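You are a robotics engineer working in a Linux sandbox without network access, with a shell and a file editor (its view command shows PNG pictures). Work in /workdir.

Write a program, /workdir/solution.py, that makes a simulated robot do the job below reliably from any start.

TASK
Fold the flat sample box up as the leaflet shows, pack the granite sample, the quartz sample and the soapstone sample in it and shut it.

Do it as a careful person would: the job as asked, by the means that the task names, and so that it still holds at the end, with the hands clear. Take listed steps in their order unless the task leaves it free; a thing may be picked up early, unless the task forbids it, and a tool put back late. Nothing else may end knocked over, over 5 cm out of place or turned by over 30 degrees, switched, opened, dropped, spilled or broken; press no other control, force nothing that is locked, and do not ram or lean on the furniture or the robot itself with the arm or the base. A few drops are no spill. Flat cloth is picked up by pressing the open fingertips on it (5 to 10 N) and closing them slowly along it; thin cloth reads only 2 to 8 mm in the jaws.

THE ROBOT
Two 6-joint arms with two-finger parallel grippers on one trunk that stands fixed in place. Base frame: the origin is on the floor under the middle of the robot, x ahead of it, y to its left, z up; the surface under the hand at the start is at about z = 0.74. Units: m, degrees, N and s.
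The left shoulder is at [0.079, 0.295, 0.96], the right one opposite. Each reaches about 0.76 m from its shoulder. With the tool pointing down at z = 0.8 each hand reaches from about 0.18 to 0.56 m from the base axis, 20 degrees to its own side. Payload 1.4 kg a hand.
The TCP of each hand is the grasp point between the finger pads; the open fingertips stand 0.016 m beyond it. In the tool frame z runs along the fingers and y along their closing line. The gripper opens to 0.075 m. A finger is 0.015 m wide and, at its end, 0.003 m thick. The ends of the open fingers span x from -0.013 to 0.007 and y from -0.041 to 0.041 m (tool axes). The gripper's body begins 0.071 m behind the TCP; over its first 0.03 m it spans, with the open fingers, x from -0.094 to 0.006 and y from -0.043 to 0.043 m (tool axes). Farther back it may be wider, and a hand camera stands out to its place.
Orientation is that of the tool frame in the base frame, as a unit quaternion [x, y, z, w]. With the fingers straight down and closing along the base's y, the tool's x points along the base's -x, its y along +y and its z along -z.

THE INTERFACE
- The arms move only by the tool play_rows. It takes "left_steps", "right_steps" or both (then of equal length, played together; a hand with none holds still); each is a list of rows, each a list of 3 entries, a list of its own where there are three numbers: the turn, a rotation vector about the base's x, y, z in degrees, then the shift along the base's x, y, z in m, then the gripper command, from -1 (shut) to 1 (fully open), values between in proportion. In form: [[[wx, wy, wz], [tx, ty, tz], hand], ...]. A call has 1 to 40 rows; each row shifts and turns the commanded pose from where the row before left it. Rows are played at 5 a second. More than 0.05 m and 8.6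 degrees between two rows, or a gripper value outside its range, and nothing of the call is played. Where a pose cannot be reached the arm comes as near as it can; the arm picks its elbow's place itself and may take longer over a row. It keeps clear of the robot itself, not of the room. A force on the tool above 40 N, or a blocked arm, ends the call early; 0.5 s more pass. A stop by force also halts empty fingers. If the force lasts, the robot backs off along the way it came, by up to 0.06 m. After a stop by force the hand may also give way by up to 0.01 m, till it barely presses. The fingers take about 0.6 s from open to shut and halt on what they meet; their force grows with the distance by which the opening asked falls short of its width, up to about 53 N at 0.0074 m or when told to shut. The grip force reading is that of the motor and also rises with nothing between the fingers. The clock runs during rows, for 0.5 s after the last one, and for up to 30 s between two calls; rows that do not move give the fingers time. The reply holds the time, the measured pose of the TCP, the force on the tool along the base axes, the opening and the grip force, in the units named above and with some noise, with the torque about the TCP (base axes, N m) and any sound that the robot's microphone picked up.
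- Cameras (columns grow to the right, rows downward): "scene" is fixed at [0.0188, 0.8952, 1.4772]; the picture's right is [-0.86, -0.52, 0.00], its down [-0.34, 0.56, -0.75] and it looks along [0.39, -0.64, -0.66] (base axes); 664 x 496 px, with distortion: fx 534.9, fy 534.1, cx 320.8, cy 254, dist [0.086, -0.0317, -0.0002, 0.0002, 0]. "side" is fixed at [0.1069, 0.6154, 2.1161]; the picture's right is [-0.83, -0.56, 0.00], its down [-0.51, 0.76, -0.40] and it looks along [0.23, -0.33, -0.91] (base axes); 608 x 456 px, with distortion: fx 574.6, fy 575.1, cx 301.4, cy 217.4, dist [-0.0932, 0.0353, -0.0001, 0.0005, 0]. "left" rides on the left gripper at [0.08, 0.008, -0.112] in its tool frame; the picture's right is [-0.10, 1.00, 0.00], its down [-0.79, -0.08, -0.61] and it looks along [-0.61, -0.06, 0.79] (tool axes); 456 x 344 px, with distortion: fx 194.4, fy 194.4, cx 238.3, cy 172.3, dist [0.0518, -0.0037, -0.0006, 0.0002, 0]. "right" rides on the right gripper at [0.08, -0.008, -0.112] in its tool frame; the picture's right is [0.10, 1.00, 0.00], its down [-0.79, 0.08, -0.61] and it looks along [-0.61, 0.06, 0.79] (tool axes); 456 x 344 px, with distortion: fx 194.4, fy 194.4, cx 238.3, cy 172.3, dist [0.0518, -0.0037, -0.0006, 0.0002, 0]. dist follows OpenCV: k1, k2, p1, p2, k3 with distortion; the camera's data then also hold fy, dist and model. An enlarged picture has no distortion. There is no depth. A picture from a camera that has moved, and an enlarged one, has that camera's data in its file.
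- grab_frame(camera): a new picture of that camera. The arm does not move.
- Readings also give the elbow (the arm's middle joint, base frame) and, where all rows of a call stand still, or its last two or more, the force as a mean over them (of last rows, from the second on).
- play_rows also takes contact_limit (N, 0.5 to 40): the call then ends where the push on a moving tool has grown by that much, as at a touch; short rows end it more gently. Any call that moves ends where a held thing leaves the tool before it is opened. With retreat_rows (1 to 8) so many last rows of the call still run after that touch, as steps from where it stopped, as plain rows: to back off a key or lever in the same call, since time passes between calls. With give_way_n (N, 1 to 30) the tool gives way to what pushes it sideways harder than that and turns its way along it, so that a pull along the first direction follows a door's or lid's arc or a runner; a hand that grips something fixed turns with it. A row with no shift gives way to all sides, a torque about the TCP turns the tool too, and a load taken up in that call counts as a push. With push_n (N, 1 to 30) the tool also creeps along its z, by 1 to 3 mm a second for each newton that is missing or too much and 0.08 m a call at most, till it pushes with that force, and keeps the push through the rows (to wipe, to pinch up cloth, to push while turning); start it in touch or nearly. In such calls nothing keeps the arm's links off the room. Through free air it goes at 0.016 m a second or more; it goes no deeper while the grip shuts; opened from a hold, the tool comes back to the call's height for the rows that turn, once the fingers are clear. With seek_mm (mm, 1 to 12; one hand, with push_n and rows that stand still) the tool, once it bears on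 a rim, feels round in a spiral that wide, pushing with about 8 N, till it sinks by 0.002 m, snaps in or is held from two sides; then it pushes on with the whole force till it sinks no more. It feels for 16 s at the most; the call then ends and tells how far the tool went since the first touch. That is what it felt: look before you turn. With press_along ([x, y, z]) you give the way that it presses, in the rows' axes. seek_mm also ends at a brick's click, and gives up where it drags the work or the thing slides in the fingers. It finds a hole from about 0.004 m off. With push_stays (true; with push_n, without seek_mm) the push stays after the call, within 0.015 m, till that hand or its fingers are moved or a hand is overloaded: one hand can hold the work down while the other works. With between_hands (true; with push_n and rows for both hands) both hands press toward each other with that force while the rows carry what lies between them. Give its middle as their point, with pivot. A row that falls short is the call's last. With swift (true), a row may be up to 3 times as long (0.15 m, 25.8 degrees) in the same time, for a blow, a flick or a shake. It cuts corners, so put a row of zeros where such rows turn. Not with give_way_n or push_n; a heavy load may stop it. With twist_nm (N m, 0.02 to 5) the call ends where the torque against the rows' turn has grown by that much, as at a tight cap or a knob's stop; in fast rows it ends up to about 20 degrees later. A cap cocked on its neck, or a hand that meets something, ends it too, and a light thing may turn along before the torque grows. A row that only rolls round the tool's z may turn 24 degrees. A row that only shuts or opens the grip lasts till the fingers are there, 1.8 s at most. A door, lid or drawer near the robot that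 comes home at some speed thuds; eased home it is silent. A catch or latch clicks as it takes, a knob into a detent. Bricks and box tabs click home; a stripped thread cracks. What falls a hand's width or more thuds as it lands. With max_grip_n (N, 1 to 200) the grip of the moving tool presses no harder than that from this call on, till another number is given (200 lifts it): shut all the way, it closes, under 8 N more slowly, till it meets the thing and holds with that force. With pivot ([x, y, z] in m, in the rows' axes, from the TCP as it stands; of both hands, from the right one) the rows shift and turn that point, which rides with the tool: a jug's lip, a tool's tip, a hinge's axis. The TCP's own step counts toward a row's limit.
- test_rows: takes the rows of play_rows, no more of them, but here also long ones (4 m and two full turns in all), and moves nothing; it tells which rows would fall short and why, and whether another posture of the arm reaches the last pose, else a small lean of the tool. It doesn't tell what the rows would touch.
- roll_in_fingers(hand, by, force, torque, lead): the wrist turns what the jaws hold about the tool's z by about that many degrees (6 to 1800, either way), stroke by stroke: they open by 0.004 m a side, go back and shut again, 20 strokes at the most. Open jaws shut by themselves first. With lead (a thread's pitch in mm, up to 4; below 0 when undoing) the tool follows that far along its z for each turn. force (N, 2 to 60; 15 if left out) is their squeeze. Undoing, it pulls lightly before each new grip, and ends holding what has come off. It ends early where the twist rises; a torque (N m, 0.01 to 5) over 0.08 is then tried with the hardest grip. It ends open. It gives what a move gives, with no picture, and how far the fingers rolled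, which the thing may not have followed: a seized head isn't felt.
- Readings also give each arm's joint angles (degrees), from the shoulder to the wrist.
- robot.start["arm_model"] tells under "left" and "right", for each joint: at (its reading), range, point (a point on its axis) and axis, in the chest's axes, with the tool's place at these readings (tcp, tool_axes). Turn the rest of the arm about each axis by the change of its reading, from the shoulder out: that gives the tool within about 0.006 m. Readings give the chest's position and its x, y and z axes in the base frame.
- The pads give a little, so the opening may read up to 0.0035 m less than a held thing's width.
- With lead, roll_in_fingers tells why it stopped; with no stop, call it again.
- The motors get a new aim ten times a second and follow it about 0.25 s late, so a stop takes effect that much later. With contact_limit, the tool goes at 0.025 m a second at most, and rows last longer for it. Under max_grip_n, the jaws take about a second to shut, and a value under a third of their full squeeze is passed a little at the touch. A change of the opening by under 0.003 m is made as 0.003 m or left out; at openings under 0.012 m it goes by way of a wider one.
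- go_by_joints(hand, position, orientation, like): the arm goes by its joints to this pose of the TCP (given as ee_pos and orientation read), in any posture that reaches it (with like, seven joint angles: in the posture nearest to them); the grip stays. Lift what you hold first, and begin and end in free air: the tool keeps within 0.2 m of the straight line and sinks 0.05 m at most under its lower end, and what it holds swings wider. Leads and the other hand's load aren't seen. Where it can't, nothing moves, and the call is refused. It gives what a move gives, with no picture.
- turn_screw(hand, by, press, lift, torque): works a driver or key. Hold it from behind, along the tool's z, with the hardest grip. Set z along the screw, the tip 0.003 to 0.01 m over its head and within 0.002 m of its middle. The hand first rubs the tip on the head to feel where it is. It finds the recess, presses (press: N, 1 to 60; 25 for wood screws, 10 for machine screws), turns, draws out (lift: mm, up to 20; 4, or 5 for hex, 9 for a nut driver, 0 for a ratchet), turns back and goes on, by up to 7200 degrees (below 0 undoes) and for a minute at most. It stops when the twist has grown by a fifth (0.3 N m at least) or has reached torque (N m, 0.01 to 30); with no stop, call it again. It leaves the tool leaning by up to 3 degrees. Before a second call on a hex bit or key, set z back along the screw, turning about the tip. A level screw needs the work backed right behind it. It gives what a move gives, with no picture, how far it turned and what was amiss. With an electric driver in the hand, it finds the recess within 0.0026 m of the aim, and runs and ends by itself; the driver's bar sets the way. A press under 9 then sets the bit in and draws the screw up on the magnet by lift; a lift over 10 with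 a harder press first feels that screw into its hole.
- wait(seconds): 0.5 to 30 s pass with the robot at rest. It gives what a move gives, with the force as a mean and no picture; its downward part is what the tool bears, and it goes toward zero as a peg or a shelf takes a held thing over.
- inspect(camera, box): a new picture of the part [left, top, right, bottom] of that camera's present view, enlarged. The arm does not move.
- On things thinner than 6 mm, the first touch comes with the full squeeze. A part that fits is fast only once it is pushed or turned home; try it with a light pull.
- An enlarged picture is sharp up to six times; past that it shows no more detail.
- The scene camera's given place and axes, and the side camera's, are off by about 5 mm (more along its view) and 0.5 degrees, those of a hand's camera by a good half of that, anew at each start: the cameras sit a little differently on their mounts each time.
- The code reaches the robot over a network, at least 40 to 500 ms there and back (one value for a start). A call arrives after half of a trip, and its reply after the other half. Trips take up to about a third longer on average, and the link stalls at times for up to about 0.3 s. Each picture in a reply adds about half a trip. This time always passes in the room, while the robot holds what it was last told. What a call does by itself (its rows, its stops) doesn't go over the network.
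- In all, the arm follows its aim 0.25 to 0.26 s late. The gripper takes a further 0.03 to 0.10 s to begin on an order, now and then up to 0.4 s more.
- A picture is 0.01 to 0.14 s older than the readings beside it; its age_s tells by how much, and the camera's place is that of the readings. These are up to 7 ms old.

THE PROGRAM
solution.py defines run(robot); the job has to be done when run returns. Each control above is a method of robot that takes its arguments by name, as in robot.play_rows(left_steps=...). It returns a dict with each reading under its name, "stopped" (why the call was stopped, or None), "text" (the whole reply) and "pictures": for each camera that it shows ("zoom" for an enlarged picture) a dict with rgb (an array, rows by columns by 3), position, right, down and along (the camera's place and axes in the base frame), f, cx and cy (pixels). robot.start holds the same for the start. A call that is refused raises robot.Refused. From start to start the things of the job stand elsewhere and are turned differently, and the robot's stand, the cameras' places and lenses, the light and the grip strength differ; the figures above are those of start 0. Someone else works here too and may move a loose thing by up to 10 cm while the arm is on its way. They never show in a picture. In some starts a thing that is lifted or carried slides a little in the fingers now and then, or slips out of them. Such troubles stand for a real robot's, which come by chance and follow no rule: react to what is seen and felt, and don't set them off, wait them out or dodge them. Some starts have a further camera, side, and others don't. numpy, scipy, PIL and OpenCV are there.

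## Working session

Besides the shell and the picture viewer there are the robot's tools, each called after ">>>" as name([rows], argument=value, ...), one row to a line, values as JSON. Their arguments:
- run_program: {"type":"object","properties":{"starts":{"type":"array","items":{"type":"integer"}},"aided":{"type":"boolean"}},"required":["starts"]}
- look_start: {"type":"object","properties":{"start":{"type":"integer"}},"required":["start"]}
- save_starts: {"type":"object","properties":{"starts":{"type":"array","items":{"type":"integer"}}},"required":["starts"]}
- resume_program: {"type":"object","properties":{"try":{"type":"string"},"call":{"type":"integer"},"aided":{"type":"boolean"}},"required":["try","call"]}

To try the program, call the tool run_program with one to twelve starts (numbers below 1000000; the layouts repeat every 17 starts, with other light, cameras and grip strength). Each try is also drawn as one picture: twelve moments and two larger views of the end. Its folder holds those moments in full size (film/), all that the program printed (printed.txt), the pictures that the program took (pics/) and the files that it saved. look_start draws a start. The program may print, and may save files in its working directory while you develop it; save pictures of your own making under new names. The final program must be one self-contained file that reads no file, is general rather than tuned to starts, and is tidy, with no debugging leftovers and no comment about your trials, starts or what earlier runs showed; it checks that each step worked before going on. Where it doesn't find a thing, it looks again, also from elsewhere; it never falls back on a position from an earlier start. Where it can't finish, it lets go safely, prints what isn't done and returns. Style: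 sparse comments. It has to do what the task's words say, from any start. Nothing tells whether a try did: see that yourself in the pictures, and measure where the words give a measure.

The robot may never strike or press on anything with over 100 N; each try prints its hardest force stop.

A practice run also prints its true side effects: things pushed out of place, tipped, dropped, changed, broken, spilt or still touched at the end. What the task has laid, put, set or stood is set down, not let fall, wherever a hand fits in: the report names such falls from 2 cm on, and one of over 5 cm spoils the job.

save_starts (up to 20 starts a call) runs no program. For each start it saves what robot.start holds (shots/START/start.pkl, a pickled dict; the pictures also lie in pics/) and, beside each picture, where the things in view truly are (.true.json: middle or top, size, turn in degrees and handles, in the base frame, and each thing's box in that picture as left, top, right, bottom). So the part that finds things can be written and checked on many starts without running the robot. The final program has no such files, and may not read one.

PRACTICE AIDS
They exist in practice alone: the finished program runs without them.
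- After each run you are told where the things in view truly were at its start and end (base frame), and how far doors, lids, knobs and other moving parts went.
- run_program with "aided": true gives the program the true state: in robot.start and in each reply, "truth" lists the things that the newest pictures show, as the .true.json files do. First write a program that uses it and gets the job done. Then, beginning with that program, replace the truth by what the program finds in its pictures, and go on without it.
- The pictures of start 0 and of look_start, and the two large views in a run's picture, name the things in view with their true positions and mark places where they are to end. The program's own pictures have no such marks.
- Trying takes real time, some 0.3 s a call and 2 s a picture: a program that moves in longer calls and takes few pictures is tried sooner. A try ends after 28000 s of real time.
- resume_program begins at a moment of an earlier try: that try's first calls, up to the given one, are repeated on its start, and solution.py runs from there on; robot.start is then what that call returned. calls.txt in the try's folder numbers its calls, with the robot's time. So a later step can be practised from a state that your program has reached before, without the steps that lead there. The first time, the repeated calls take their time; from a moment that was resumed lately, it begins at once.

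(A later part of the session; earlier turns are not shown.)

```bash
cd /workdir && cat src/h_work.py src/i_ways.py
```

```text
# ---------------------------------------------------------------- skills

NEAR, FAR = (0, 95, 75), (10, 85, 65)
PARKING = {'left': -62, 'right': -10}


def keyed(keys, steps):
    """Rows that lead from the first key through the others, with so many steps for each stretch."""
    keys = np.array(keys, float)
    return [a + (b - a) * t for a, b, n in zip(keys, keys[1:], itertools.cycle(steps)) for t in np.linspace(0, 1, n + 1)[1:]]


def foremost(R, along):
    """The point of the shut fingertips that leads in a direction."""
    w = np.clip(R.T @ along / .1, -1, 1)
    return np.array([.007 * w[0], .003 * w[1], TIP])


class Worker(Planner):
    """Looking, choosing a stance, pinning the card with one hand and working on it with the other."""

    def __init__(self, robot):
        super().__init__(robot)
        self.hold = None        # the hand that pins the card, and its pose
        self.shapes = ()        # the shapes that the fold in hand may have been left in

    @property
    def box(self):
        return self.world.box

    def pictures(self, cameras, around):
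        return [self.picture(c, None if c in SIDE else around) for c in cameras if c in SIDE or c in self.fixed]

    def look(self, *cameras, loose=1.):
        """Correct the estimate by new pictures."""
        views = self.pictures(cameras, self.box.rim())
        self.world.disturb(.003 * loose, 1.2 * loose)
        if not self.world.update(views):
            raise Trouble('the box is not where it was')

    def check(self, cameras, expected):
        """See how the fold in hand has turned out."""
        for name, angle in expected.items():
            self.world.expect(name, angle, 5)
        views = self.pictures(cameras, self.box.rim())
        self.world.disturb(.005, 2)
        if not self.world.update(views, self.shapes):
            raise Trouble('the box is not where it was')

    def lookout(self, name, turn, pitch=NEAR):
        p, R = self.world.tool(name, np.radians([turn, *pitch, 90, 0]))
        return Way(R, p)

    def parked(self, name):
        return self.solid(name, np.radians([PARKING[name], *NEAR, 90, 0]), OPEN)

    def park(self, name):
        way = self.lookout(name, PARKING[name])
        if norm(self.here(name).p - way.p) > .03:
            self.travel(name, way)

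    def withdraw(self, name, shift=.06 * Z):
        """Take a hand out of touch, as far as it can reach."""
        self.hands[name].trim *= 0
        here = self.here(name)
        for share in (1, .75, .5, .25):
            if self.world.joints(name, here.p + shift * share, here.R)[1] > -3:
                return self.glide(name, here.moved(shift * share), step=.02)

    def choose(self, options, boxes, other=None):
        """The best of the options (cost, hand, ways, stance): its worth, hand, stance and ways."""
        best = -9, None, None, None
        for cost, name, ways, stance in sorted(options, key=lambda option: option[0]):
            if 1 - cost > best[0]:
                worth = self.rate(name, ways, boxes, other or self.parked(OTHER[name]), best[0] + cost) - cost
                if worth > best[0]:
                    best = worth, name, stance, ways
        return best

    def swept(self, name, ways):
        solids = [self.solid(name, self.world.joints(name, way.p, way.R)[0], way.gap) for way in ways]
        P, r = (np.concatenate(column) for column in zip(*solids))
        kept = np.unique(np.c_[np.round(P / .02), r], axis=0, return_index=True)[1]
        return P[kept], r[kept]

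    def plan_hold(self, name, box, spots, leans, gap, force, other):
        """The best way of pinning the flat card at one of the spots: its worth and the pose."""
        rim = box.rim()
        upright, options = rim[rim[:, 2] > TABLE + .012], []
        for (u, v), lean, heading, k in itertools.product(spots, leans, range(0, 360, 20), (1, -1)):
            d = np.array([cos(heading), sin(heading), 0])
            if d @ unit(box.at(u, v) - self.hands[name].arm.points[0]) < .3:
                continue
            z, across = d * sin(lean) - Z * cos(lean), np.cross(Z, d)
            for y in [across] if gap else [across, np.cross(z, across)]:
                R = frame(z, k * y)
                at = foremost(R, -Z)
                way = Way(R, box.at(u, v, THICK), at=at, gap=gap, pushes=[(at, -Z * force)])
                room = finger_distance((upright - way.p) @ R, gap).min() / .015
                options.append((lean / 300 + max(0, 1 - room), name, [way], way))
        worth, _, way, _ = self.choose(options, [box], other)
        return worth, way

    def pin(self, name, way):
        self.travel(name, way.moved(Z * .05))
        self.look(name)
        self.glide(name, way.moved(Z * .008))
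        self.follow({name: [way.moved(0 * Z), way, way]}, pace=.01)
        self.hold = name, way

    def unpin(self):
        if self.hold:
            (name, way), self.hold = self.hold, None
            self.follow({name: [way.moved(0 * Z)]})
            self.withdraw(name)
            self.park(name)

    def work(self, name, ways, **options):
        """Follow the ways while the other hand, if it pins the card, takes up their pushes."""
        paths = {name: ways}
        if self.hold:
            holder, pin = self.hold
            paths[holder] = [pin.pushing(pin.pushes[0][0], -.5 * sum(f for _, f in way.pushes) * (X + Y)) for way in ways]
        if not self.follow(paths, **options) and self.jammed:
            raise Trouble('the %s hand met too much resistance' % name)

    def stroke(self, name, ways, every=2, most=3., gain=.5, pace=.01):
        """Work along the ways, pushing harder where the fingertips fall behind."""
        hand, extra = self.hands[name], np.zeros(3)
        for i in range(0, len(ways), every):
            part = [way.pushing(Z * TIP, extra) for way in ways[i:i + every]]
            self.work(name, part, pace=pace)
            miss = part[-1].tip - self.here(name).tip
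            trace(self, name, i, miss, extra)  #dbg
            p, R, P, A = hand.arm.chain(hand.q)
            J = np.cross(A, p + R @ Z * TIP - P)
            extra = extra + gain * np.linalg.solve(J.T @ (J / SERVO[:, None]), miss)
            extra *= min(1, most / max(norm(extra), 1e-9))

    def let_go(self):
        """Open, back off and park both hands from wherever they are."""
        self.hold = None
        for hand in self.hands.values():
            hand.halt()
        for name in sorted(SIDE, key=lambda name: -self.here(name).p[2]):
            hand = self.hands[name]
            try:
                self.jaws(name, hand.gap + .012, rows=3, max_grip_n=200)
                if self.clearance(self.standing(name), self.box) < .03:
                    self.withdraw(name, -self.here(name).R[:, 2] * .03)
                    self.withdraw(name)
                self.park(name)
            except (Trouble, self.robot.Refused):
                hand.halt()
# ---------------------------------------------------------------- finger paths, in the box's frame

EARS = [name for name in NAMES if 'ear' in name]
SPRING = (0, 10, 36, 98, 112, 150, 167), (0, 0, 14, 45, 56, 85, 95)     # bend given, angle kept


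class Lever:
    """One finger pins the parent panel while the other takes the free edge round the crease."""
    TILT = 30

    def __init__(self, box, name, stance, rest):
        along, self.skew, self.k = stance
        pivot, self.axis, self.out = box.hinge(name)
        self.depth, self.rest = .0428 if name in SIDE else .034, rest
        self.inset = min(self.depth + .003, OPEN - .006 - self.depth * cos(max(rest - 6, 0)))
        self.pin = pivot + self.axis * along - self.out * self.inset + Z * THICK / 2
        self.tilt = np.clip(self.chord(rest)[0] - 11, -2.3, self.TILT)

    def chord(self, angle):
        """Slope and length of the line from the pinning finger to the free edge."""
        x = self.inset + self.depth * cos(angle) + THICK / 2 * sin(angle)
        z = self.depth * sin(angle) - THICK / 2 * (1 + cos(angle))
        return np.degrees(np.arctan2(z, x)), np.hypot(x, z)

    def shape(self, angle):
        """Tilt and opening of the jaws that hold the panel at an angle."""
        slope, length = self.chord(angle)
        tilt = min(self.TILT, self.tilt + slope - self.chord(self.rest)[0])
        if angle > 90 + tilt:
            return tilt, (self.inset * sin(angle) + THICK / 2 * (1 + cos(angle))) / sin(angle - tilt)
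        return tilt, length * cos(slope - tilt)

    def way(self, tilt, gap, up=0., press=0., seat=0., lift=0 * Z, pull=0.):
        R = rot(self.axis, tilt) @ rot(self.out, self.skew) @ frame(-Z, self.k * self.out)
        x = .007 * np.sign(-R[2, 0]) * min(1, abs(self.skew) / 3)
        inner, outer = fingertip(-self.k, gap, x), fingertip(self.k, gap, x)
        return Way(R, self.pin + Z * up, at=inner - Y * self.k * .003 * np.clip(tilt / 5, 0, 1), gap=gap,
                   pushes=[(inner, -Z * press - lift), (outer, lift - Z * seat - self.out * pull)])

    def bent(self, angle, squeezing=False):
        share = min(1, (angle - self.rest) / (5 + .6 * self.rest))
        way = self.way(*self.shape(angle), press=24, lift=rot(self.axis, angle) @ Z * 6 * share,
                       pull=np.interp(angle, (60, 130), (8, 3)) * share)
        way.gap = 0 if squeezing else way.gap - np.interp(angle, (70, 110), (.006, 0))
        return way


def pinch_way(box, name, u, v, heading, k, gap):
    """The jaws on both faces of a panel, pointing along it."""
    R = box.Rs[PANEL[name]]
    return Way(frame(R @ [cos(heading), sin(heading), 0], k * R[:, 2]), box.on(name, u, v), gap=gap)


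def wall_way(box, stance, gap):
    wall, v, skew, k = stance
    return pinch_way(box, wall, SIDE[wall] * .134, v, 90 + SIDE[wall] * 90 + skew, k, gap)


def ear_ways(box, name, lean, angles):
    """One finger takes an ear round and squeezes it against its wall, which the other backs."""
    wall = name.split()[0]
    inward, out = -SIDE[wall] * box.u, box.v * (-1 if 'front' in name else 1)
    k = -np.sign(frame(-Z, inward)[:, 0] @ out)
    R = rot(box.u, lean) @ frame(-Z, k * inward)
    root = box.folded({wall: 86}).on(wall, SIDE[wall] * .125, .0786 * (out @ box.v))
    ways = []
    for a in angles:
        across = .036 * sin(a) + .002 * (a > 90)
        gap = max(0, across + np.interp(a, (120, 155), (.01, .002)))
        push = (inward * cos(a) - out * sin(a)) * np.interp(a, (0, 60, 120, 150), (0, 1.3, 1.3, 0))
        ways.append(Way(R, root + inward * across + out * .036 * cos(a), at=[0, k * gap / 2, .004], gap=gap,
                        pushes=[(fingertip(k, gap), push)]))
    return ways


def front_axes(box, stance, tilt):
    skew, k = stance
    return rot(box.u, tilt) @ rot(box.v, skew) @ frame(-Z, k * box.v)


def front_way(box, stance, v, z, tilt, gap, inward=0., up=0., ask=None):
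    """The outer fingertip at a place (mm) before the front wall."""
    at = fingertip(-stance[1], gap / 1000)
    return Way(front_axes(box, stance, tilt), box.at(0, v / 1000, z / 1000), at=at,
               gap=(gap if ask is None else ask) / 1000, pushes=[(at, box.v * inward + Z * up)])


LIFT = [(-179, .6, 12, 55, 0, -6), (-173, .6, 12, 55, 6, -6), (-173, 1, 12, 55, 5, 0), (-172, 8, 14, 55, 5, .6),
        (-169, 20, 18, 55, 4.8, .6), (-160, 38, 22, 55, 4.5, .3), (-146, 55, 24, 55, 4, .3), (-131, 66, 24, 55, 3.5, .5)]
LEAVE = [(-150, 62, 24, 55, 1, 0), (-165, 70, 24, 55, 0, 0), (-200, 75, 24, 55, 0, 0)]

# Angles of front, top and inner wall; tilt; pushes across and along the inner wall; play of the jaws; backing push.
ROLL = np.array([(10, 1, 1, 35, 0, 0, -9, 0), (41, 3, 3, 35, 1.8, .5, -9, 0), (62, 6, 5, 22, 2.4, .5, -9, 0),
                 (87, 7, 6, 7, 2.8, .5, -9, 0), (90, 16, 12, 6, 6, .8, -9, 0), (90, 34, 12, 8, 6.2, 1, 0, 0),
                 (90, 56, 12, 12, 6, .5, 8, 0), (90, 78, 13, 14, 7, -.5, 8, 0), (90, 86, 26, 10, 9, 0, 3, 1.5),
                 (90, 88, 48, 5, 8, 0, 0, 5), (90, 90, 68, 3, 8, 0, -1, 9), (90, 90, 90, 3, 9, 0, -2, 10)])


def roll_way(box, stance, front, top, inner, tilt, across, along, play, backing):
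    """The inner finger takes the inner wall up and over, the outer one backs the front wall."""
    k, shaped = stance[1], box.folded({'front': front, 'top': top, 'inner': inner})
    _, d, n = shaped.Rs[PANEL['inner']].T
    p = shaped.on('inner', 0, -.1628, -THICK / 2 - .0102 * max(0, sin(min(98 - tilt - front - top - inner, 90))))
    apex = shaped.on('front', 0, -.1253, -THICK / 2)
    back = np.interp(top + inner, (80, 100), (.003, 0))
    gap = np.clip(((p - apex) @ box.v - back + play / 1000) / cos(tilt), 0, OPEN)
    at = fingertip(k, gap + 2 * back)
    return Way(front_axes(box, stance, tilt), p, at=at, gap=gap,
               pushes=[(at, n * across + d * along), (fingertip(-k, gap) - Z * max(0, (apex - p)[2]), box.v * backing)])


def roll_keys(front, curl):
    """The rolling motion, taken up where the front wall and the curl of its two creases now stand."""
    totals = ROLL[:, :3].sum(1)
    keys = []
    for total in np.arange(front + curl, 274, 4.5):
        key = np.array([np.interp(total, totals, column) for column in ROLL.T])
        if key[1] + key[2] < curl:
            key[:3] = total - curl, curl / 2, curl / 2
        key[4:6] *= min(1, (total - front - curl) / 14)
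        keys.append(key)
    return keys


def horn_way(box, lean, press=0., inward=0., up=0.):
    """Both fingertips on top of the front wall; their flat side guides the flap in."""
    at = np.array([-.007, 0, TIP])
    return Way(rot(box.u, lean) @ frame(-Z, box.u), box.at(0, -.0805, .0468 + up), at=at, gap=.04,
               pushes=[(at, -Z * press - box.v * inward), (X * .007, box.v * inward)])


def stone_way(stone, stance, gap, up=0., press=0.):
    k, tilt = stance
    y = k * np.array([cos(stone.yaw), sin(stone.yaw), 0])
    R = rot(y, tilt) @ frame(-Z, y)
    return Way(R, stone.p + Z * (.004 + up), at=foremost(R, -Z) * (X + Z), gap=gap, pushes=[(0 * Z, -Z * press)])


def swing_way(box, stance, angle, gap, pull=0.):
    """The flap pinched, with the lid swung up about the foot of the back wall."""
    u, skew, k = stance
    flap = box.angle['flap'] + np.interp(angle, (0, 40, 100), (8, 4, -14))
    way = pinch_way(box.folded({'back': angle * .93, 'lid': angle * .07, 'flap': flap}), 'flap', u, .306, skew - 90, k, gap)
    r = unit(way.p - box.at(u, .0815))
    return way.pushing(0 * Z, (np.cross(box.u, r) * 1.3 + r) * pull * min(1, angle / 12))


SWEEP = [(185, 85, 0, 0), (150, 85, -.3, .2), (115, 84, -1.6, 0), (84, 82, -3, 0), (53, 80, -4, -1.5), (20, 79, -3, -2),
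         (-10, 79, -2, -1.5)]


def sweep_way(box, stance, v, z, back, up, tilt=60):
    """The shut fingers at a place (mm) on the back of the lid."""
    u, heading, k = stance
    d = rot(Z, heading) @ -box.v
    R = frame(d * sin(tilt) - Z * cos(tilt), np.cross(Z, d)) @ rot(Z, 90 * k)
    at = foremost(R, np.cross(box.u, box.R @ [0, v - 81.5, z - 30]) * .003) * (Y + Z)
    return Way(R, box.at(u, v / 1000, z / 1000), at=at, gap=0, pushes=[(at, box.R @ [0, back, up])])
```

```bash
cd /workdir && cat src/j_fold.py
```

```text
# ---------------------------------------------------------------- folding

def bends(name):
    return [{name: a} for a in range(0, 113, 4)]


FRONTS = [{'front': f, 'top': c / 2, 'inner': c / 2} for f in range(0, 91, 10) for c in (0, 15, 40, 65, 90, 115, 145, 180)]
LOCKED = {'front': 90, 'top': 86, 'inner': 94}
SHUT = {'back': 88, 'lid': 93, 'flap': 85, 'left wing': 90, 'right wing': 90}
LIDS = [{'back': back, 'lid': lid} for back in range(48, 89, 10) for lid in range(3, 94, 10)]


def need(worth, what):
    if worth < -.3:
        raise Trouble('there is no room to ' + what)


class Folder(Worker):
    """The single folds. The left hand folds; the right one pins the card and sweeps the lid over."""

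    def plan_crease(self, box, name):
        options = []
        for hand, stance in itertools.product(SIDE, itertools.product((0, .025, -.025), (0, 8, -8, 16, -16), (1, -1))):
            ways = [Lever(box, name, stance, rest).bent(angle) for rest, angle in ((0, 0), (14, 90), (60, 160))]
            options.append((abs(stance[0]) * 3 + abs(stance[1]) / 50, hand, ways, stance))
        return self.choose(options, [box.folded({name: angle}) for angle in (0, 90, 150)])

    def crease(self, name, least, aim):
        """Overbend a panel in stages until it stays at the angle aimed at."""
        if self.box.angle[name] >= least:
            return
        worth, hand, stance, _ = self.plan_crease(self.box, name)
        log('crease', name, hand, stance, '%.2f' % worth)  #dbg
        need(worth, 'fold the ' + name)
        self.park(OTHER[hand])
        self.travel(hand, Lever(self.box, name, stance, 0).way(0, OPEN, up=.07))
        self.look(hand, loose=2)
        self.shapes = bends(name)
        full = np.interp(aim, *SPRING[::-1])
        for _ in range(9):
            rest = max(self.box.angle[name], 0)
            if rest >= least:
                return self.withdraw(hand)
            goal = 36 if rest < 9 else min(full, 98 if rest < 33 else 167)
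            reached = self.bend(hand, name, stance, rest, goal)
            self.check((hand, 'scene'), {name: max(rest, np.interp(reached, *SPRING))})
            lack = aim - self.box.angle[name]
            if goal >= full and lack < 25:
                least -= 2 * (full >= 167 and rest > 75)
                full = min(full + 1.3 * lack, 167)
        raise Trouble('the %s does not stay folded' % name)

    def bend(self, name, panel, stance, rest, goal):
        hand, lever = self.hands[name], Lever(self.box, panel, stance, rest)
        self.glide(name, lever.way(lever.tilt, OPEN, up=.015))
        self.look(name)
        lever = Lever(self.box, panel, stance, rest)
        seat = 7 * (lever.tilt < -2)
        self.settle(name, lever.way(lever.tilt, OPEN, up=.004), .0015)
        self.work(name, [lever.way(lever.tilt, OPEN, press=3, seat=.4 * seat), lever.way(lever.tilt, OPEN, press=22, seat=seat)],
                  pace=.01)
        angle = rest
        if rest < 9:
            # A flat panel is lifted by its edge, through the friction of a light squeeze.
            self.jaws(name, 0, max_grip_n=14)
            slack = hand.gap - lever.shape(rest)[1]
            log('  slack %.1f sq %.0f' % (slack * 1000, hand.squeeze))  #dbg
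            while angle < goal - 4 and hand.gap > lever.shape(angle)[1] + max(slack, -.005) - .007:
                self.work(name, [lever.bent(a, True) for a in angle + np.arange(1.5, 10, 1.5)], pace=.01)
                angle += 9
        else:
            self.work(name, [lever.bent(a) for a in np.linspace(rest, goal, int((goal - rest) / 3) + 2)],
                      pace=.01, max_grip_n=14)
            angle = goal
            if goal > 125:
                self.call('wait', seconds=2)
        state(self, name, '  bend %s %.0f->%.0f' % (panel, rest, angle), panel)  #dbg
        tilt = lever.shape(angle)[0]
        gaps = np.linspace(hand.gap, OPEN, int((OPEN - hand.gap) / .012) + 2)[1:]
        self.work(name, [lever.way(tilt, gap, press=14) for gap in gaps]
                  + [lever.way(tilt, OPEN, press=3), lever.way(tilt, OPEN, up=.015)], max_grip_n=200)
        hand.trim *= 0
        return angle

    def plan_ears(self, box, names):
        """Worth, the lean for each ear, and the right hand's pose on the lid."""
        angles, best = (-30, 50, 105, 155), (-9, None, None)
        for away in (0, 12, 24):
            worth, leans, ways = 1 - away / 100, {}, []
            for name in names:
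                choices = (away,) if 'back' in name else (0, 12, -12, -24)
                options = [(abs(lean) / 150, 'left', ear_ways(box, name, lean, angles), lean) for lean in choices]
                value, _, leans[name], path = self.choose(options, [box.folded({name: a}) for a in angles])
                worth, ways = min(worth, value), ways + path
            if worth > best[0]:
                value, hold = self.plan_hold('right', box, grid((-.04, 0, .04), (.22, .245, .27)), (0, 12, 24, 36), .07, 20,
                                             self.swept('left', ways))
                best = max(best, (min(worth, value), leans, hold), key=lambda plan: plan[0])
        return best

    def fold_ears(self):
        names = [name for name in EARS if self.box.angle[name] < 78]
        if names:
            worth, leans, hold = self.plan_ears(self.box, names)
            log('ears', leans, '%.2f' % worth)  #dbg
            need(worth, 'fold the ears')
            self.park('left')
            self.pin('right', hold)
            for name in names:
                self.fold_ear(name, leans[name])
            self.park('left')
            self.unpin()

    def fold_ear(self, name, lean):
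        self.travel('left', ear_ways(self.box, name, lean, [-35])[0].moved(Z * .055))
        self.look('left')
        self.shapes = bends(name)
        for goal in (154, 162, 168, 168):
            box = self.box
            first = max(box.angle[name], 0) - 35
            self.glide('left', ear_ways(box, name, lean, [first])[0].moved(Z * .055))
            self.settle('left', ear_ways(box, name, lean, [first])[0], .002)
            self.stroke('left', ear_ways(box, name, lean, np.linspace(first + 10, goal, 18)), every=6, most=6, gain=.6, pace=.012)
            state(self, 'left', '  ear %s' % goal, name)  #dbg
            self.call('wait', seconds=2)
            self.work('left', ear_ways(box, name, lean, np.linspace(145, 60, 7)))
            self.withdraw('left', Z * .055)
            self.check(('left', 'scene'), {name: 86})
            if self.box.angle[name] >= 78:
                return
        raise Trouble('the %s does not stay folded' % name)

    def plan_front(self, box):
        """Worth, the left hand's stance, and the right hand's pose on the floor."""
        keys = ROLL[[1, 4, 7, 11]]
        boxes = [box.folded(dict(zip(('front', 'top', 'inner'), angles))) for angles in [(0, 0, 0), *keys[:, :3]]]
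        options = [(abs(stance[0]) / 100, 'left', [front_way(box, stance, *LIFT[0])] + [roll_way(box, stance, *key) for key in keys],
                    stance) for stance in itertools.product((0, 10, -10), (1, -1))]
        worth, _, stance, ways = self.choose(options, boxes)
        value, hold = self.plan_hold('right', box, grid((-.02, 0, .02), (.02, .04, .06)), (25, 35, 45, 53), 0, 22,
                                     self.swept('left', ways))
        return min(worth, value), stance, hold

    def front_shape(self):
        angle = self.box.angle
        return angle['front'], angle['top'] + angle['inner']

    def front_locked(self):
        front, curl = self.front_shape()
        return front > 83 and curl > 168

    def fold_front(self):
        """Raise the front wall, roll the inner wall over the ears and press its tabs into the slots."""
        if not self.front_locked():
            worth, stance, hold = self.plan_front(self.box)
            log('front', stance, '%.2f' % worth)  #dbg
            need(worth, 'fold the front wall')
            self.park('left')
            self.pin('right', hold)
            self.travel('left', front_way(self.box, stance, -190, 60, 12, 55))
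            self.look('left')
            self.shapes = FRONTS
            for _ in range(3):
                if self.front_shape()[0] < 15:
                    self.lift_front(stance)
            if self.front_shape()[0] < 15:
                raise Trouble('the front wall does not come up')
            self.roll_front(stance)
            self.lock_front(stance)
            self.unpin()
        self.seat_front()

    def lift_front(self, stance):
        box = self.box
        self.glide('left', front_way(box, stance, -186, 25, 12, 55))
        self.look('left')
        box = self.box
        self.settle('left', front_way(box, stance, -180, 4, 12, 55), .001)
        keys = [LIFT[0]] * 3 + keyed(LIFT, (3, 3, 2, 2, 2, 3, 3))
        self.stroke('left', [front_way(box, stance, *key) for key in keys], every=3, gain=0, pace=.008)
        state(self, 'left', '  lifted', 'front', 'top', 'inner')  #dbg
        self.work('left', [front_way(box, stance, *key) for key in LEAVE])
        self.hands['left'].trim *= 0
        self.check(('left', 'scene'), {'front': 27, 'top': 1, 'inner': 1})

    def roll_front(self, stance):
        box, (front, curl) = self.box, self.front_shape()
        ways = [roll_way(box, stance, *key) for key in roll_keys(front, max(curl, 2))]
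        toward = rot(-box.u, max(front + curl, 90)) @ Z
        self.glide('left', ways[0].moved(-toward * .025 + Z * .03))
        self.settle('left', ways[0].moved(-toward * .012), .001)
        self.settle('left', ways[0].moved(-toward * .003), .001)
        self.stroke('left', ways[1:], pace=.008)

    def lock_front(self, stance):
        """Squeeze the double wall shut by small strokes, then draw the inner wall down with the pads."""
        box, hand = self.box, self.hands['left']

        def way(tilt, z, gap, ask=0., press=0.):
            return front_way(box, stance, -83.5, z, tilt, gap * 1000, up=-press, ask=ask * 1000)

        self.jaws('left', 0)
        for _ in range(6):
            state(self, 'left', '  squeezed', 'front', 'top', 'inner')  #dbg
            if not .0096 < hand.gap < .022:
                break
            self.work('left', [way(8, 15, hand.gap, press=4)] * 2)
            self.work('left', [way(5, 15, hand.gap + .003, hand.gap + .005)] * 2)
            self.settle('left', way(1, 8, hand.gap - .003, hand.asked), .001)
            self.work('left', [way(1, 8, .011)] * 2)
            self.jaws('left', 0, rows=5)
        if not .007 < hand.gap < .0105:
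            raise Trouble('the inner wall does not come down')
        self.work('left', [way(0, 10, .009, press=8)] * 2)
        self.jaws('left', 0, rows=10, max_grip_n=13)
        self.work('left', [way(0, 8, .009, press=press) for press in (10, 14, 18, 22, 22)])
        state(self, 'left', '  drawn', 'front', 'top', 'inner')  #dbg
        self.work('left', [way(0, 8, .009)] * 2)
        self.jaws('left', .022, rows=4, max_grip_n=200)
        self.withdraw('left', Z * .075)
        self.check(('left', 'scene'), LOCKED)

    def seat_front(self):
        self.travel('left', horn_way(self.box, -5, up=.03))
        self.look('left')
        if self.front_locked():
            box = self.box
            self.settle('left', horn_way(box, -5, up=.007), .001)
            self.follow({'left': [horn_way(box, -5, press) for press in (2, 6, 12, 20, 27, 33, 33, 33, 33)]}, pace=.01)
            state(self, 'left', '  seated', 'front', 'top', 'inner')  #dbg
            self.follow({'left': [horn_way(box, -5, 10), horn_way(box, -5)]})
            self.withdraw('left')
            self.check(('left', 'scene'), LOCKED)
        if not self.front_locked():
            raise Trouble('the front wall does not stay locked')

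    def plan_swing(self, box):
        angles = 0, 50, 98
        options = [(abs(stance[0]) * 3 + abs(stance[1]) / 100, 'left', [swing_way(box, stance, a, .003) for a in angles], stance)
                   for stance in itertools.product((0, .03, -.03), (0, 15, -15, 30, -30), (1, -1))]
        return self.choose(options, [box.folded({'back': a}) for a in angles])

    def raise_lid(self):
        """Take the lid by its flap and bend the back wall up, so that the lid stays raised."""
        if self.box.angle['back'] > 35:
            return
        worth, _, stance, _ = self.plan_swing(self.box)
        log('swing', stance, '%.2f' % worth)  #dbg
        need(worth, 'raise the lid')
        self.park('right')
        way = swing_way(self.box, stance, self.box.angle['back'], .035)
        self.travel('left', way.moved(-way.R[:, 2] * .045))
        self.look('left')
        box, first = self.box, max(self.box.angle['back'], 0)
        self.shapes = bends('back')
        self.settle('left', swing_way(box, stance, first, .035), .002)
        self.jaws('left', 0, max_grip_n=30)
        if self.hands['left'].gap < .001:
            raise Trouble('the flap is not in the fingers')
        self.stroke('left', [swing_way(box, stance, a, 0, 1) for a in np.linspace(first + 4, 100, 25)],
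                    every=5, most=1.5, gain=.3, pace=.015)
        state(self, 'left', '  swung', 'back', 'lid', 'flap')  #dbg
        self.call('wait', seconds=2)
        self.work('left', [swing_way(box, stance, a, 0, .3) for a in np.linspace(95, 52, 10)])
        self.jaws('left', .04, max_grip_n=200)
        self.withdraw('left', -self.here('left').R[:, 2] * .045)
        self.world.expect('back', 48, 5)
        self.travel('left', horn_way(box, 42, up=.04))
        self.check(('left', 'scene', 'side'), {'back': 48, 'lid': 3, 'flap': box.angle['flap']})
        if self.box.angle['back'] <= 35:
            raise Trouble('the lid does not stay raised')

    def plan_sweep(self, box):
        options = [(abs(stance[0] - .02) * 3 + abs(stance[1]) / 100, 'right', [sweep_way(box, stance, *key) for key in SWEEP[::3]], stance)
                   for stance in itertools.product((0, .02, .04), (0, -15, -25), (1, -1))]
        return self.choose(options, [box.folded({'back': back, 'lid': lid}) for back, lid in ((48, 0), (90, 0), (90, 70))])

    def lid_shut(self):
        return self.box.angle['back'] + self.box.angle['lid'] > 174

    def shut_lid(self):
        """The right hand sweeps the lid over; the flap slides down the left hand's fingers into the box."""
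        worth, _, stance, _ = self.plan_sweep(self.box)
        log('sweep', stance, '%.2f' % worth)  #dbg
        need(worth, 'shut the lid')
        self.travel('left', horn_way(self.box, 42, up=.03))
        self.look('left')
        box = self.box
        self.settle('left', horn_way(box, 42, up=.005))
        self.follow({'left': [horn_way(box, 42, press) for press in (3, 8, 18)]}, pace=.01)
        self.hold = 'left', horn_way(box, 42, 18)

        def sweep(*key):
            return sweep_way(box, stance, *key)

        self.travel('right', sweep(*SWEEP[0]).moved(box.v * .07))
        self.glide('right', sweep(*SWEEP[0]))
        self.look('right', 'left')
        box, self.shapes = self.box, LIDS
        self.stroke('right', [sweep(*key) for key in keyed(SWEEP, [3])], gain=.4, pace=.012)
        state(self, 'right', '  over', 'back', 'lid', 'flap', 'left wing', 'right wing')  #dbg
        for lean, inward, z, press in ((32, 2, 78, 3), (22, 3.5, 76, 4), (12, 5, 74, 5), (5, 5, 72, 6)):
            self.follow({'left': [horn_way(box, lean + 5, 18, inward), horn_way(box, lean, 18, inward)],
                         'right': [sweep(-15, z, -2, -press)] * 2})
        state(self, 'right', '  leant', 'back', 'lid', 'flap', 'left wing', 'right wing')  #dbg
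        for press in np.arange(7, 20, 1.5):
            self.follow({'left': [horn_way(box, 5, 18, 5)], 'right': [sweep(-15, 60, -2, -press)]}, pace=.01)
            if self.here('right').tip[2] < TABLE + .066:
                break
        state(self, 'right', '  in %.0f' % press, 'back', 'lid', 'flap', 'left wing', 'right wing')  #dbg
        self.hold = None
        self.follow({'right': [sweep(-15, 56, -2, -5)]}, pace=.01)
        self.follow({'left': [horn_way(box, *key) for key in ((12, 14, 2), (22, 10, 0), (30, 5, 0), (35, 0, 0))]})
        self.withdraw('left', Z * .02 - box.v * .04)
        for z, press in ((50, 6), (46.5, 10), (46.5, 15)):
            self.follow({'right': [sweep(-15, z, -2, -press, 58)]}, pace=.01)
        self.call('wait', seconds=3)
        self.follow({'right': [sweep(-15, 46.5, -2, 0, 58)]})
        self.withdraw('right')
        for name, angle in SHUT.items():
            self.world.expect(name, angle, 4)
        self.park('right')
        self.withdraw('left')
        self.travel('left', self.lookout('left', -20))
        self.check(('left', 'scene', 'side'), SHUT)
        self.park('left')
        if not self.lid_shut():
            raise Trouble('the lid does not stay shut')
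```

```bash
cd /workdir && cat src/k_job.py
```

```text
# ---------------------------------------------------------------- the job

LOOKOUTS = (('right', 5, NEAR), ('left', 30, NEAR), ('left', 25, FAR), ('left', -5, FAR), ('left', -30, FAR),
            ('left', -25, NEAR), ('left', -60, NEAR), ('right', 25, FAR), ('right', 50, NEAR))
WALLS = dict.fromkeys(SIDE, 84)
EARED = {**WALLS, **dict.fromkeys(EARS, 88)}
TRAY = dict.fromkeys([*EARED, 'front', 'top', 'inner'], 90)
READY = {**TRAY, 'left wing': 92, 'right wing': 92, 'flap': 55}
BERTHS = .055, -.055, 0
CARRY = TABLE + .043


class Job(Folder):

    def __init__(self, robot):
        super().__init__(robot)
        for name in SIDE:
            self.world.fit_mount(self.view(name, robot.start['pictures'][name]), self.hands[name].gap)
        self.room, self.bench, self.stones, self.tours = None, None, {}, 0

    def tour(self):
        """Pictures of the whole table from both hands and the fixed cameras, a little differently each time."""
        views, offset = [], (0, 9, -9)[self.tours % 3]
        self.tours += 1
        for name, turn, pitch in (*LOOKOUTS, ('right', PARKING['right'] - offset, NEAR)):
            hand, start = self.hands[name], self.hands[name].posture
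            way = np.radians([turn + offset, *pitch, 90, 0]) - start
            steps = np.linspace(0, 1, int(abs(way).max() / .08) + 2)[1:]
            if not self.play({name: [(hand.command(start + way * t), OPEN) for t in steps]}, pace=.045, turn=8):
                raise Trouble('the %s hand was stopped on its way' % name)
            if len(views) < len(LOOKOUTS):
                views.append(self.picture(name))
        return views + self.pictures(self.fixed, grid((.2, .8), (-.4, .7), [TABLE]))

    def locate(self, views, centres, yaws):
        """Find the box anew among the given places and turns."""
        p, yaw = find_card(views, self.box, centres, yaws)
        poses = [(p, yaw)] + [(p + .135 * rot(Z, yaw) @ Y, yaw + 180)] * (len(yaws) > 30)
        trials = [self.world.trial(views, self.shapes, self.world.near(views, *pose)) for pose in poses]
        log('locate', ['%.2f' % t[0] for t in trials])  #dbg
        if not (self.world.accept(views, max(trials, key=lambda trial: trial[0])) and self.world.update(views)):
            raise Trouble('the box is not to be found')

    def survey(self):
        first = [] if self.tours else [self.view(name, picture) for name, picture in self.robot.start['pictures'].items()]
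        views = first + self.tour()
        for name in {view.name for view in views}:
            own = [view for view in views if view.name == name]
            colour = table_colour(own)
            if colour is None:
                views = [view for view in views if view.name != name]
            else:
                self.tables[name] = colour
                for view in own:
                    view.table = colour
        self.locate(views, grid(np.arange(.2, .65, .025), np.arange(-.15, .5, .025), [TABLE]), np.arange(-180, 180, 8))
        self.room = Room(views, self.box)
        self.find_samples(views)

    def find_samples(self, views):
        places = grid(np.arange(.2, .72, .006), np.arange(-.42, .56, .006), [TABLE + .008])
        found = [s for s in find_stones(views, places[self.room.distance(places, True) > .01], range(0, 180, 10)) if s.score > .47]
        found = [refine_stone(views, stone, .008) or stone for stone in found[:4]]
        unlike = {(name, stone): stone.unlike(name, views) for name in TINTS for stone in found}
        picks = itertools.permutations(found + [None] * (len(TINTS) - len(found)), len(TINTS))
        best = min(picks, key=lambda pick: sum(unlike.get(pair, 0) for pair in zip(TINTS, pick)))
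        self.stones = {name: stone for name, stone in zip(TINTS, best) if stone}
        log_stones(self, found)  #dbg

    def recover(self):
        """After a setback: find the box again, and what now stands around it."""
        if self.room is None:
            return
        box, steps = self.box, np.arange(-.13, .131, .02)
        for name in NAMES[1:]:
            self.world.loosen(5 + PANEL[name], np.radians(3))
        for name in SIDE:
            self.park(name)
        views = self.tour()
        self.locate(views, box.p + grid(steps, steps, [0]), box.yaw + np.arange(-48, 49, 8))
        self.room = Room(views, self.box)
        self.find_samples(views)

    # ------------------------------------------------------------ bringing the blank to where both hands can work

    def crowding(self, box, poses):
        """How closely things, or the table's near edge, press on the card at each pose (x, y, yaw)."""
        Q = (box.rim()[RIM_HINGE == 0][::2] - box.p) @ box.R
        c, s = cos(poses[:, 2:]), sin(poses[:, 2:])
        P = np.stack([poses[:, :1] + c * Q[:, 0] - s * Q[:, 1], poses[:, 1:2] + s * Q[:, 0] + c * Q[:, 1],
                      TABLE + Q[:, 2] + 0 * c], -1)
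        return (np.maximum(1 - self.room.distance(P) / .03, 0) ** 3 + np.clip(.15 - P[..., 0], 0, .05)).sum(1)

    def rate_bench(self, pose, enough):
        flat, worth = Box(np.r_[pose[:2], TABLE, 0, 0, np.radians(pose[2]), np.zeros(len(NAMES) - 1)]), 1
        tray, ready = flat.folded(TRAY), flat.folded(READY)
        for plan in (lambda: self.plan_sweep(ready), lambda: self.plan_swing(ready), lambda: self.plan_front(flat.folded(EARED)),
                     lambda: self.plan_ears(flat.folded(WALLS), EARS),
                     *[lambda name=name: self.plan_crease(tray, name) for name in ('left wing', 'right wing', 'flap')]):
            if worth > enough:
                worth = min(worth, plan()[0])
        return worth

    def choose_bench(self):
        """The pose of the blank, with its lid toward the right hand, at which all later folds have most room."""
        poses = grid(np.arange(.32, .41, .02), np.arange(.3, .43, .02), np.arange(-190, -166, 5))
        costs = self.crowding(self.box.folded(dict.fromkeys(SIDE, 0)), poses) / 3
        costs += (((poses - (.36, .35, -180)) / (.08, .1, 30)) ** 2).sum(1)
        best = -9, None
        for i in np.argsort(costs)[:25]:
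            if .65 - costs[i] > best[0]:
                worth = min(self.rate_bench(poses[i], best[0] + costs[i]), .65) - costs[i]
                best = max(best, (worth, poses[i]), key=lambda pair: pair[0])
        log('bench', fmt(best[1], 2), '%.2f' % best[0])  #dbg
        return best[1]

    def route(self, box, goal):
        """Poses that slide the box to the goal, keeping it off the other things."""
        step = np.array([.02, .02, 5])
        low = np.array([-5, -20, -36])
        shape = np.array([16, 26, 72])
        cells = grid(*[range(n) for n in shape]).astype(int)
        poses = goal + (cells + low) * step
        toll = 1 + 3 * self.crowding(box, poses) + 300 * np.maximum(.31 - poses[:, 0], 0)
        links = []
        for move in grid(*[(-1, 0, 1)] * 3).astype(int)[14:]:
            ends = (cells + move) % (99, 99, shape[2])
            a = np.flatnonzero((ends < shape).all(1))
            b = np.ravel_multi_index(ends[a].T, shape)
            links.append((norm(move * (1, 1, .8)) * (toll[a] + toll[b]), a, b))
        cost, a, b = (np.concatenate(column) for column in zip(*links))
        before = csgraph.dijkstra(csr_matrix((cost, (a, b)), shape=(len(cells),) * 2), False,
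                                  np.ravel_multi_index(-low, shape), True)[1]
        here = np.r_[box.p[:2], box.yaw]
        path, i = [here], norm(wrap(poses - here) / step).argmin()
        while before[i] >= 0:
            i = before[i]
            path.append(path[-1] + wrap(poses[i] - path[-1]))
        path = np.array(path + [path[-1] + wrap(goal - path[-1])] * (len(path) == 1))
        path[1:-1] = (path[:-2] + path[1:-1] + path[2:]) / 3
        return path

    def plan_drag(self, boxes):
        """The grip on a standing side wall that takes the box farthest along its route."""
        best = 0, None, None, 0
        walls = [wall for wall in SIDE if boxes[0].angle[wall] > 65]
        for name, stance in itertools.product(SIDE, itertools.product(walls, (0, .035, -.035), (0, 18, -18), (1, -1))):
            other, count, least = self.parked(OTHER[name]), 0, 1
            for box in boxes:
                worth = self.rate(name, [wall_way(box, stance, .02)], [box], other, .25)
                if worth <= .25:
                    break
                count, least = count + 1, min(least, worth)
            value = count + 2 * least - abs(stance[1]) * 30 - abs(stance[2]) / 15 + 3 * (count == len(boxes))
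            if count > 1 and value > best[0]:
                best = value, name, stance, count
        return best[1:]

    def place_box(self):
        if self.bench is None:
            self.bench = self.choose_bench()
        for leg in range(10):
            box = self.box
            off = wrap(np.r_[box.p[:2], box.yaw] - self.bench)
            if norm(off[:2]) < .014 + .002 * leg and abs(off[2]) < 3.5 + .5 * leg:
                return
            boxes = [box.placed(pose, pose[2]) for pose in self.route(box, self.bench)]
            name, stance, count = self.plan_drag(boxes)
            log('drag', name, stance, count, len(boxes), fmt(off, 3))  #dbg
            if name is None:
                raise Trouble('there is no room to slide the box')
            self.drag(name, stance, boxes[:count])
        raise Trouble('the box does not come to its place')

    def drag(self, name, stance, boxes):
        self.park(OTHER[name])
        self.travel(name, wall_way(self.box, stance, .035).moved(Z * .05))
        self.look(name, loose=2)
        self.glide(name, wall_way(self.box, stance, .035))
        self.jaws(name, 0, max_grip_n=35)
        if not .0005 < self.hands[name].gap < .006:
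            raise Trouble('the wall is not in the fingers')
        self.follow({name: [wall_way(box, stance, 0) for box in boxes[1:] + boxes[-1:]]}, pace=.015, turn=4)
        self.jaws(name, .035, max_grip_n=200)
        asked, here = wall_way(boxes[-1], stance, 0), self.here(name)
        turn = np.degrees(rlog(here.R @ asked.R.T)[2])
        self.world.put(here.p + rot(Z, turn) @ (boxes[-1].p - asked.p), boxes[-1].yaw + turn, .012, 5)
        self.withdraw(name)
        self.look(name, 'scene', 'side')

    def raise_sides(self):
        for name in sorted(SIDE, key=lambda name: -self.plan_crease(self.box, name)[0]):
            if max(self.box.angle[wall] for wall in SIDE) > 65 and self.plan_crease(self.box, name)[0] < .7:
                self.place_box()
            self.crease(name, 77, 83)

    # ------------------------------------------------------------ the samples

    def berth_of(self, stone):
        """The berth in the box that a stone lies in, if any."""
        u, v, _ = (stone.p - self.box.p) @ self.box.R
        straight = abs(wrap(stone.yaw - self.box.yaw, 180)) < 12
        return next((berth for berth in BERTHS if straight and abs(u - berth) < .013 and abs(v) < .03), None)

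    def plan_carry(self, name, stone, goals):
        """The best grip and path from a stone to one of the goals, each a list of places to pass."""
        box, options = self.box, []
        for stops in goals:
            places = [np.r_[s.p[:2], s.yaw] for s in [stone, *stops]]
            path = []
            for a, b in zip(places, places[1:]):
                path += list(np.linspace(a, b, int(max(norm(b[:2] - a[:2]) / .02, abs(b[2] - a[2]) / 7)) + 2)[1:])
            path = [Stone(np.r_[x, y, CARRY], yaw) for x, y, yaw in path]
            for stance in itertools.product((1, -1), (0, 10, -10, 20, -20, 28, -28)):
                ways = [stone_way(stone, stance, .064, up) for up in (0, .06)]
                ways += [stone_way(s, stance, .045) for s in path[3::4] + stops[-1:]]
                options.append((abs(stance[1]) / 70 + len(path) / 200, name, ways, (stance, stops[-1], path)))
        return self.choose(options, [box])

    def plan_berthing(self, stone, berth):
        box, goals = self.box, []
        u, v, _ = (stone.p - box.p) @ box.R
        gates = [(0, .008)] if abs(u) < .1 and abs(v) < .08 else [(0, .17), (0, .008)]
        turn = wrap(box.yaw - stone.yaw, 180)
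        for yaw in stone.yaw + turn + np.array([0, -180 * np.sign(turn)]):
            goals.append([Stone(box.at(*gate, THICK), yaw) for gate in gates + [(berth, .008)]])
        return self.plan_carry('left', stone, goals)

    def plan_relay(self, stone, berth):
        """A carry by the right hand on to the flat lid, where the left hand can take the stone."""
        box = self.box
        turns = wrap(box.yaw - stone.yaw + np.array([0, 30, -30, 60, -60]), 180)
        spots = [Stone(box.at(0, v, THICK), stone.yaw + turn) for v in (.21, .24) for turn in turns]
        goals = [[spot] for spot in spots if self.plan_berthing(spot, berth)[0] > .3]
        return self.plan_carry('right', stone, goals)

    def sight_stone(self, name, sample, reach=.016):
        """Correct a sample's place by the hand's own camera."""
        stone = refine_stone([self.picture(name)], self.stones[sample], reach, 15)
        log_stone(self, sample, stone)  #dbg
        if stone is None or stone.score < .35:
            raise Trouble('the %s sample is not where it was' % sample)
        self.stones[sample] = stone
        return stone

    def carry(self, sample, name, stance, goal, path):
        hand = self.hands[name]

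        def keep(ways, **options):
            self.work(name, ways, **options)
            if not .035 < hand.gap < .048:
                raise Trouble('the %s sample is not in the fingers' % sample)

        self.park(OTHER[name])
        self.travel(name, stone_way(self.stones[sample], stance, .066, .065))
        stone = self.sight_stone(name, sample)
        self.settle(name, stone_way(stone, stance, .066, .035), .0015)
        stone.p[2] = TABLE
        self.glide(name, stone_way(stone, stance, .066), pace=.01)
        stone.p[2] += np.clip((self.here(name).p - stone_way(stone, stance, 0).p)[2] - .003, 0, 1)
        state(self, name, '  support %.1f' % ((stone.p[2] - TABLE) * 1000))  #dbg
        if stone.p[2] > TABLE + .02:
            raise Trouble('the fingers do not get down beside the %s sample' % sample)
        self.follow({name: [stone_way(stone, stance, .066)] * 2})
        self.jaws(name, 0)
        keep([stone_way(stone, stance, 0, up, -2.3 * min(1, up / .01)) for up in np.linspace(0, CARRY - stone.p[2], 5)[1:]])
        keep([stone_way(s, stance, 0, 0, -2.3) for s in path])
        keep([stone_way(goal, stance, 0, up, -2.3) for up in (.03, .022, .014, .008, .004, 0)], pace=.008)
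        keep([stone_way(goal, stance, 0, 0, 4)] * 2)
        state(self, name, '  down')  #dbg
        self.jaws(name, .05, rows=2)
        self.follow({name: [stone_way(goal, stance, .05)]})
        self.withdraw(name, Z * .07)
        self.stones[sample] = goal
        self.sight_stone(name, sample)

    def pack(self):
        for sample in TINTS:
            if sample not in self.stones:
                raise Trouble('the %s sample is not to be found' % sample)
            if self.berth_of(self.stones[sample]) is not None:
                continue
            taken = [self.berth_of(stone) for stone in self.stones.values()]
            berth = next(berth for berth in BERTHS if berth not in taken)
            worth, name, plan, _ = self.plan_berthing(self.stones[sample], berth)
            if worth < .3:
                value, name, relay, _ = self.plan_relay(self.stones[sample], berth)
                log('relay', sample, '%.2f %.2f' % (worth, value), relay and relay[0])  #dbg
                if value > worth:
                    need(value, 'take the %s sample' % sample)
                    self.carry(sample, 'right', *relay)
                    worth, name, plan, _ = self.plan_berthing(self.stones[sample], berth)
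            log('berth', sample, '%.2f' % worth, plan and plan[0])  #dbg
            need(worth, 'pack the %s sample' % sample)
            self.carry(sample, 'left', *plan)
            self.look('left', 'scene')
        if any(self.berth_of(stone) is None for stone in self.stones.values()):
            raise Trouble('a sample lies askew in the box')

    def crease_lid(self):
        for name, least, aim in (('left wing', 86, 95), ('right wing', 86, 95), ('flap', 46, 55)):
            self.crease(name, least, aim)

    def steps(self):
        """What is to be done, how, and whether the box must be in its place for it."""
        return [('find the blank', self.survey, False),
                ('raise the side walls', self.raise_sides, False),
                ('fold the ears in', self.fold_ears, True),
                ('fold the front wall', self.fold_front, True),
                ('pack the samples', self.pack, True),
                ("fold the lid's wings and flap", self.crease_lid, True),
                ('raise the lid', self.raise_lid, True),
                ('shut the lid', self.shut_lid, False)]

    def attempt(self, step, placed):
        for again in range(6):
            try:
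                if again:
                    self.recover()
                if placed:
                    self.place_box()
                return step()
            except (Trouble, self.robot.Refused) as trouble:
                log('TROUBLE', trouble)  #dbg
                on_trouble(self, trouble)  #dbg
                self.let_go()
                reason = trouble
        raise Trouble(reason)


def run(robot):
    job = Job(robot)
    steps = job.steps()
    for i, (_, *step) in enumerate(steps):
        try:
            job.attempt(*step)
        except Trouble as trouble:
            print('Not done: %s (%s).' % (', '.join(what for what, *_ in steps[i:]), trouble))
            return
    print('The samples are packed and the box is shut.')
```

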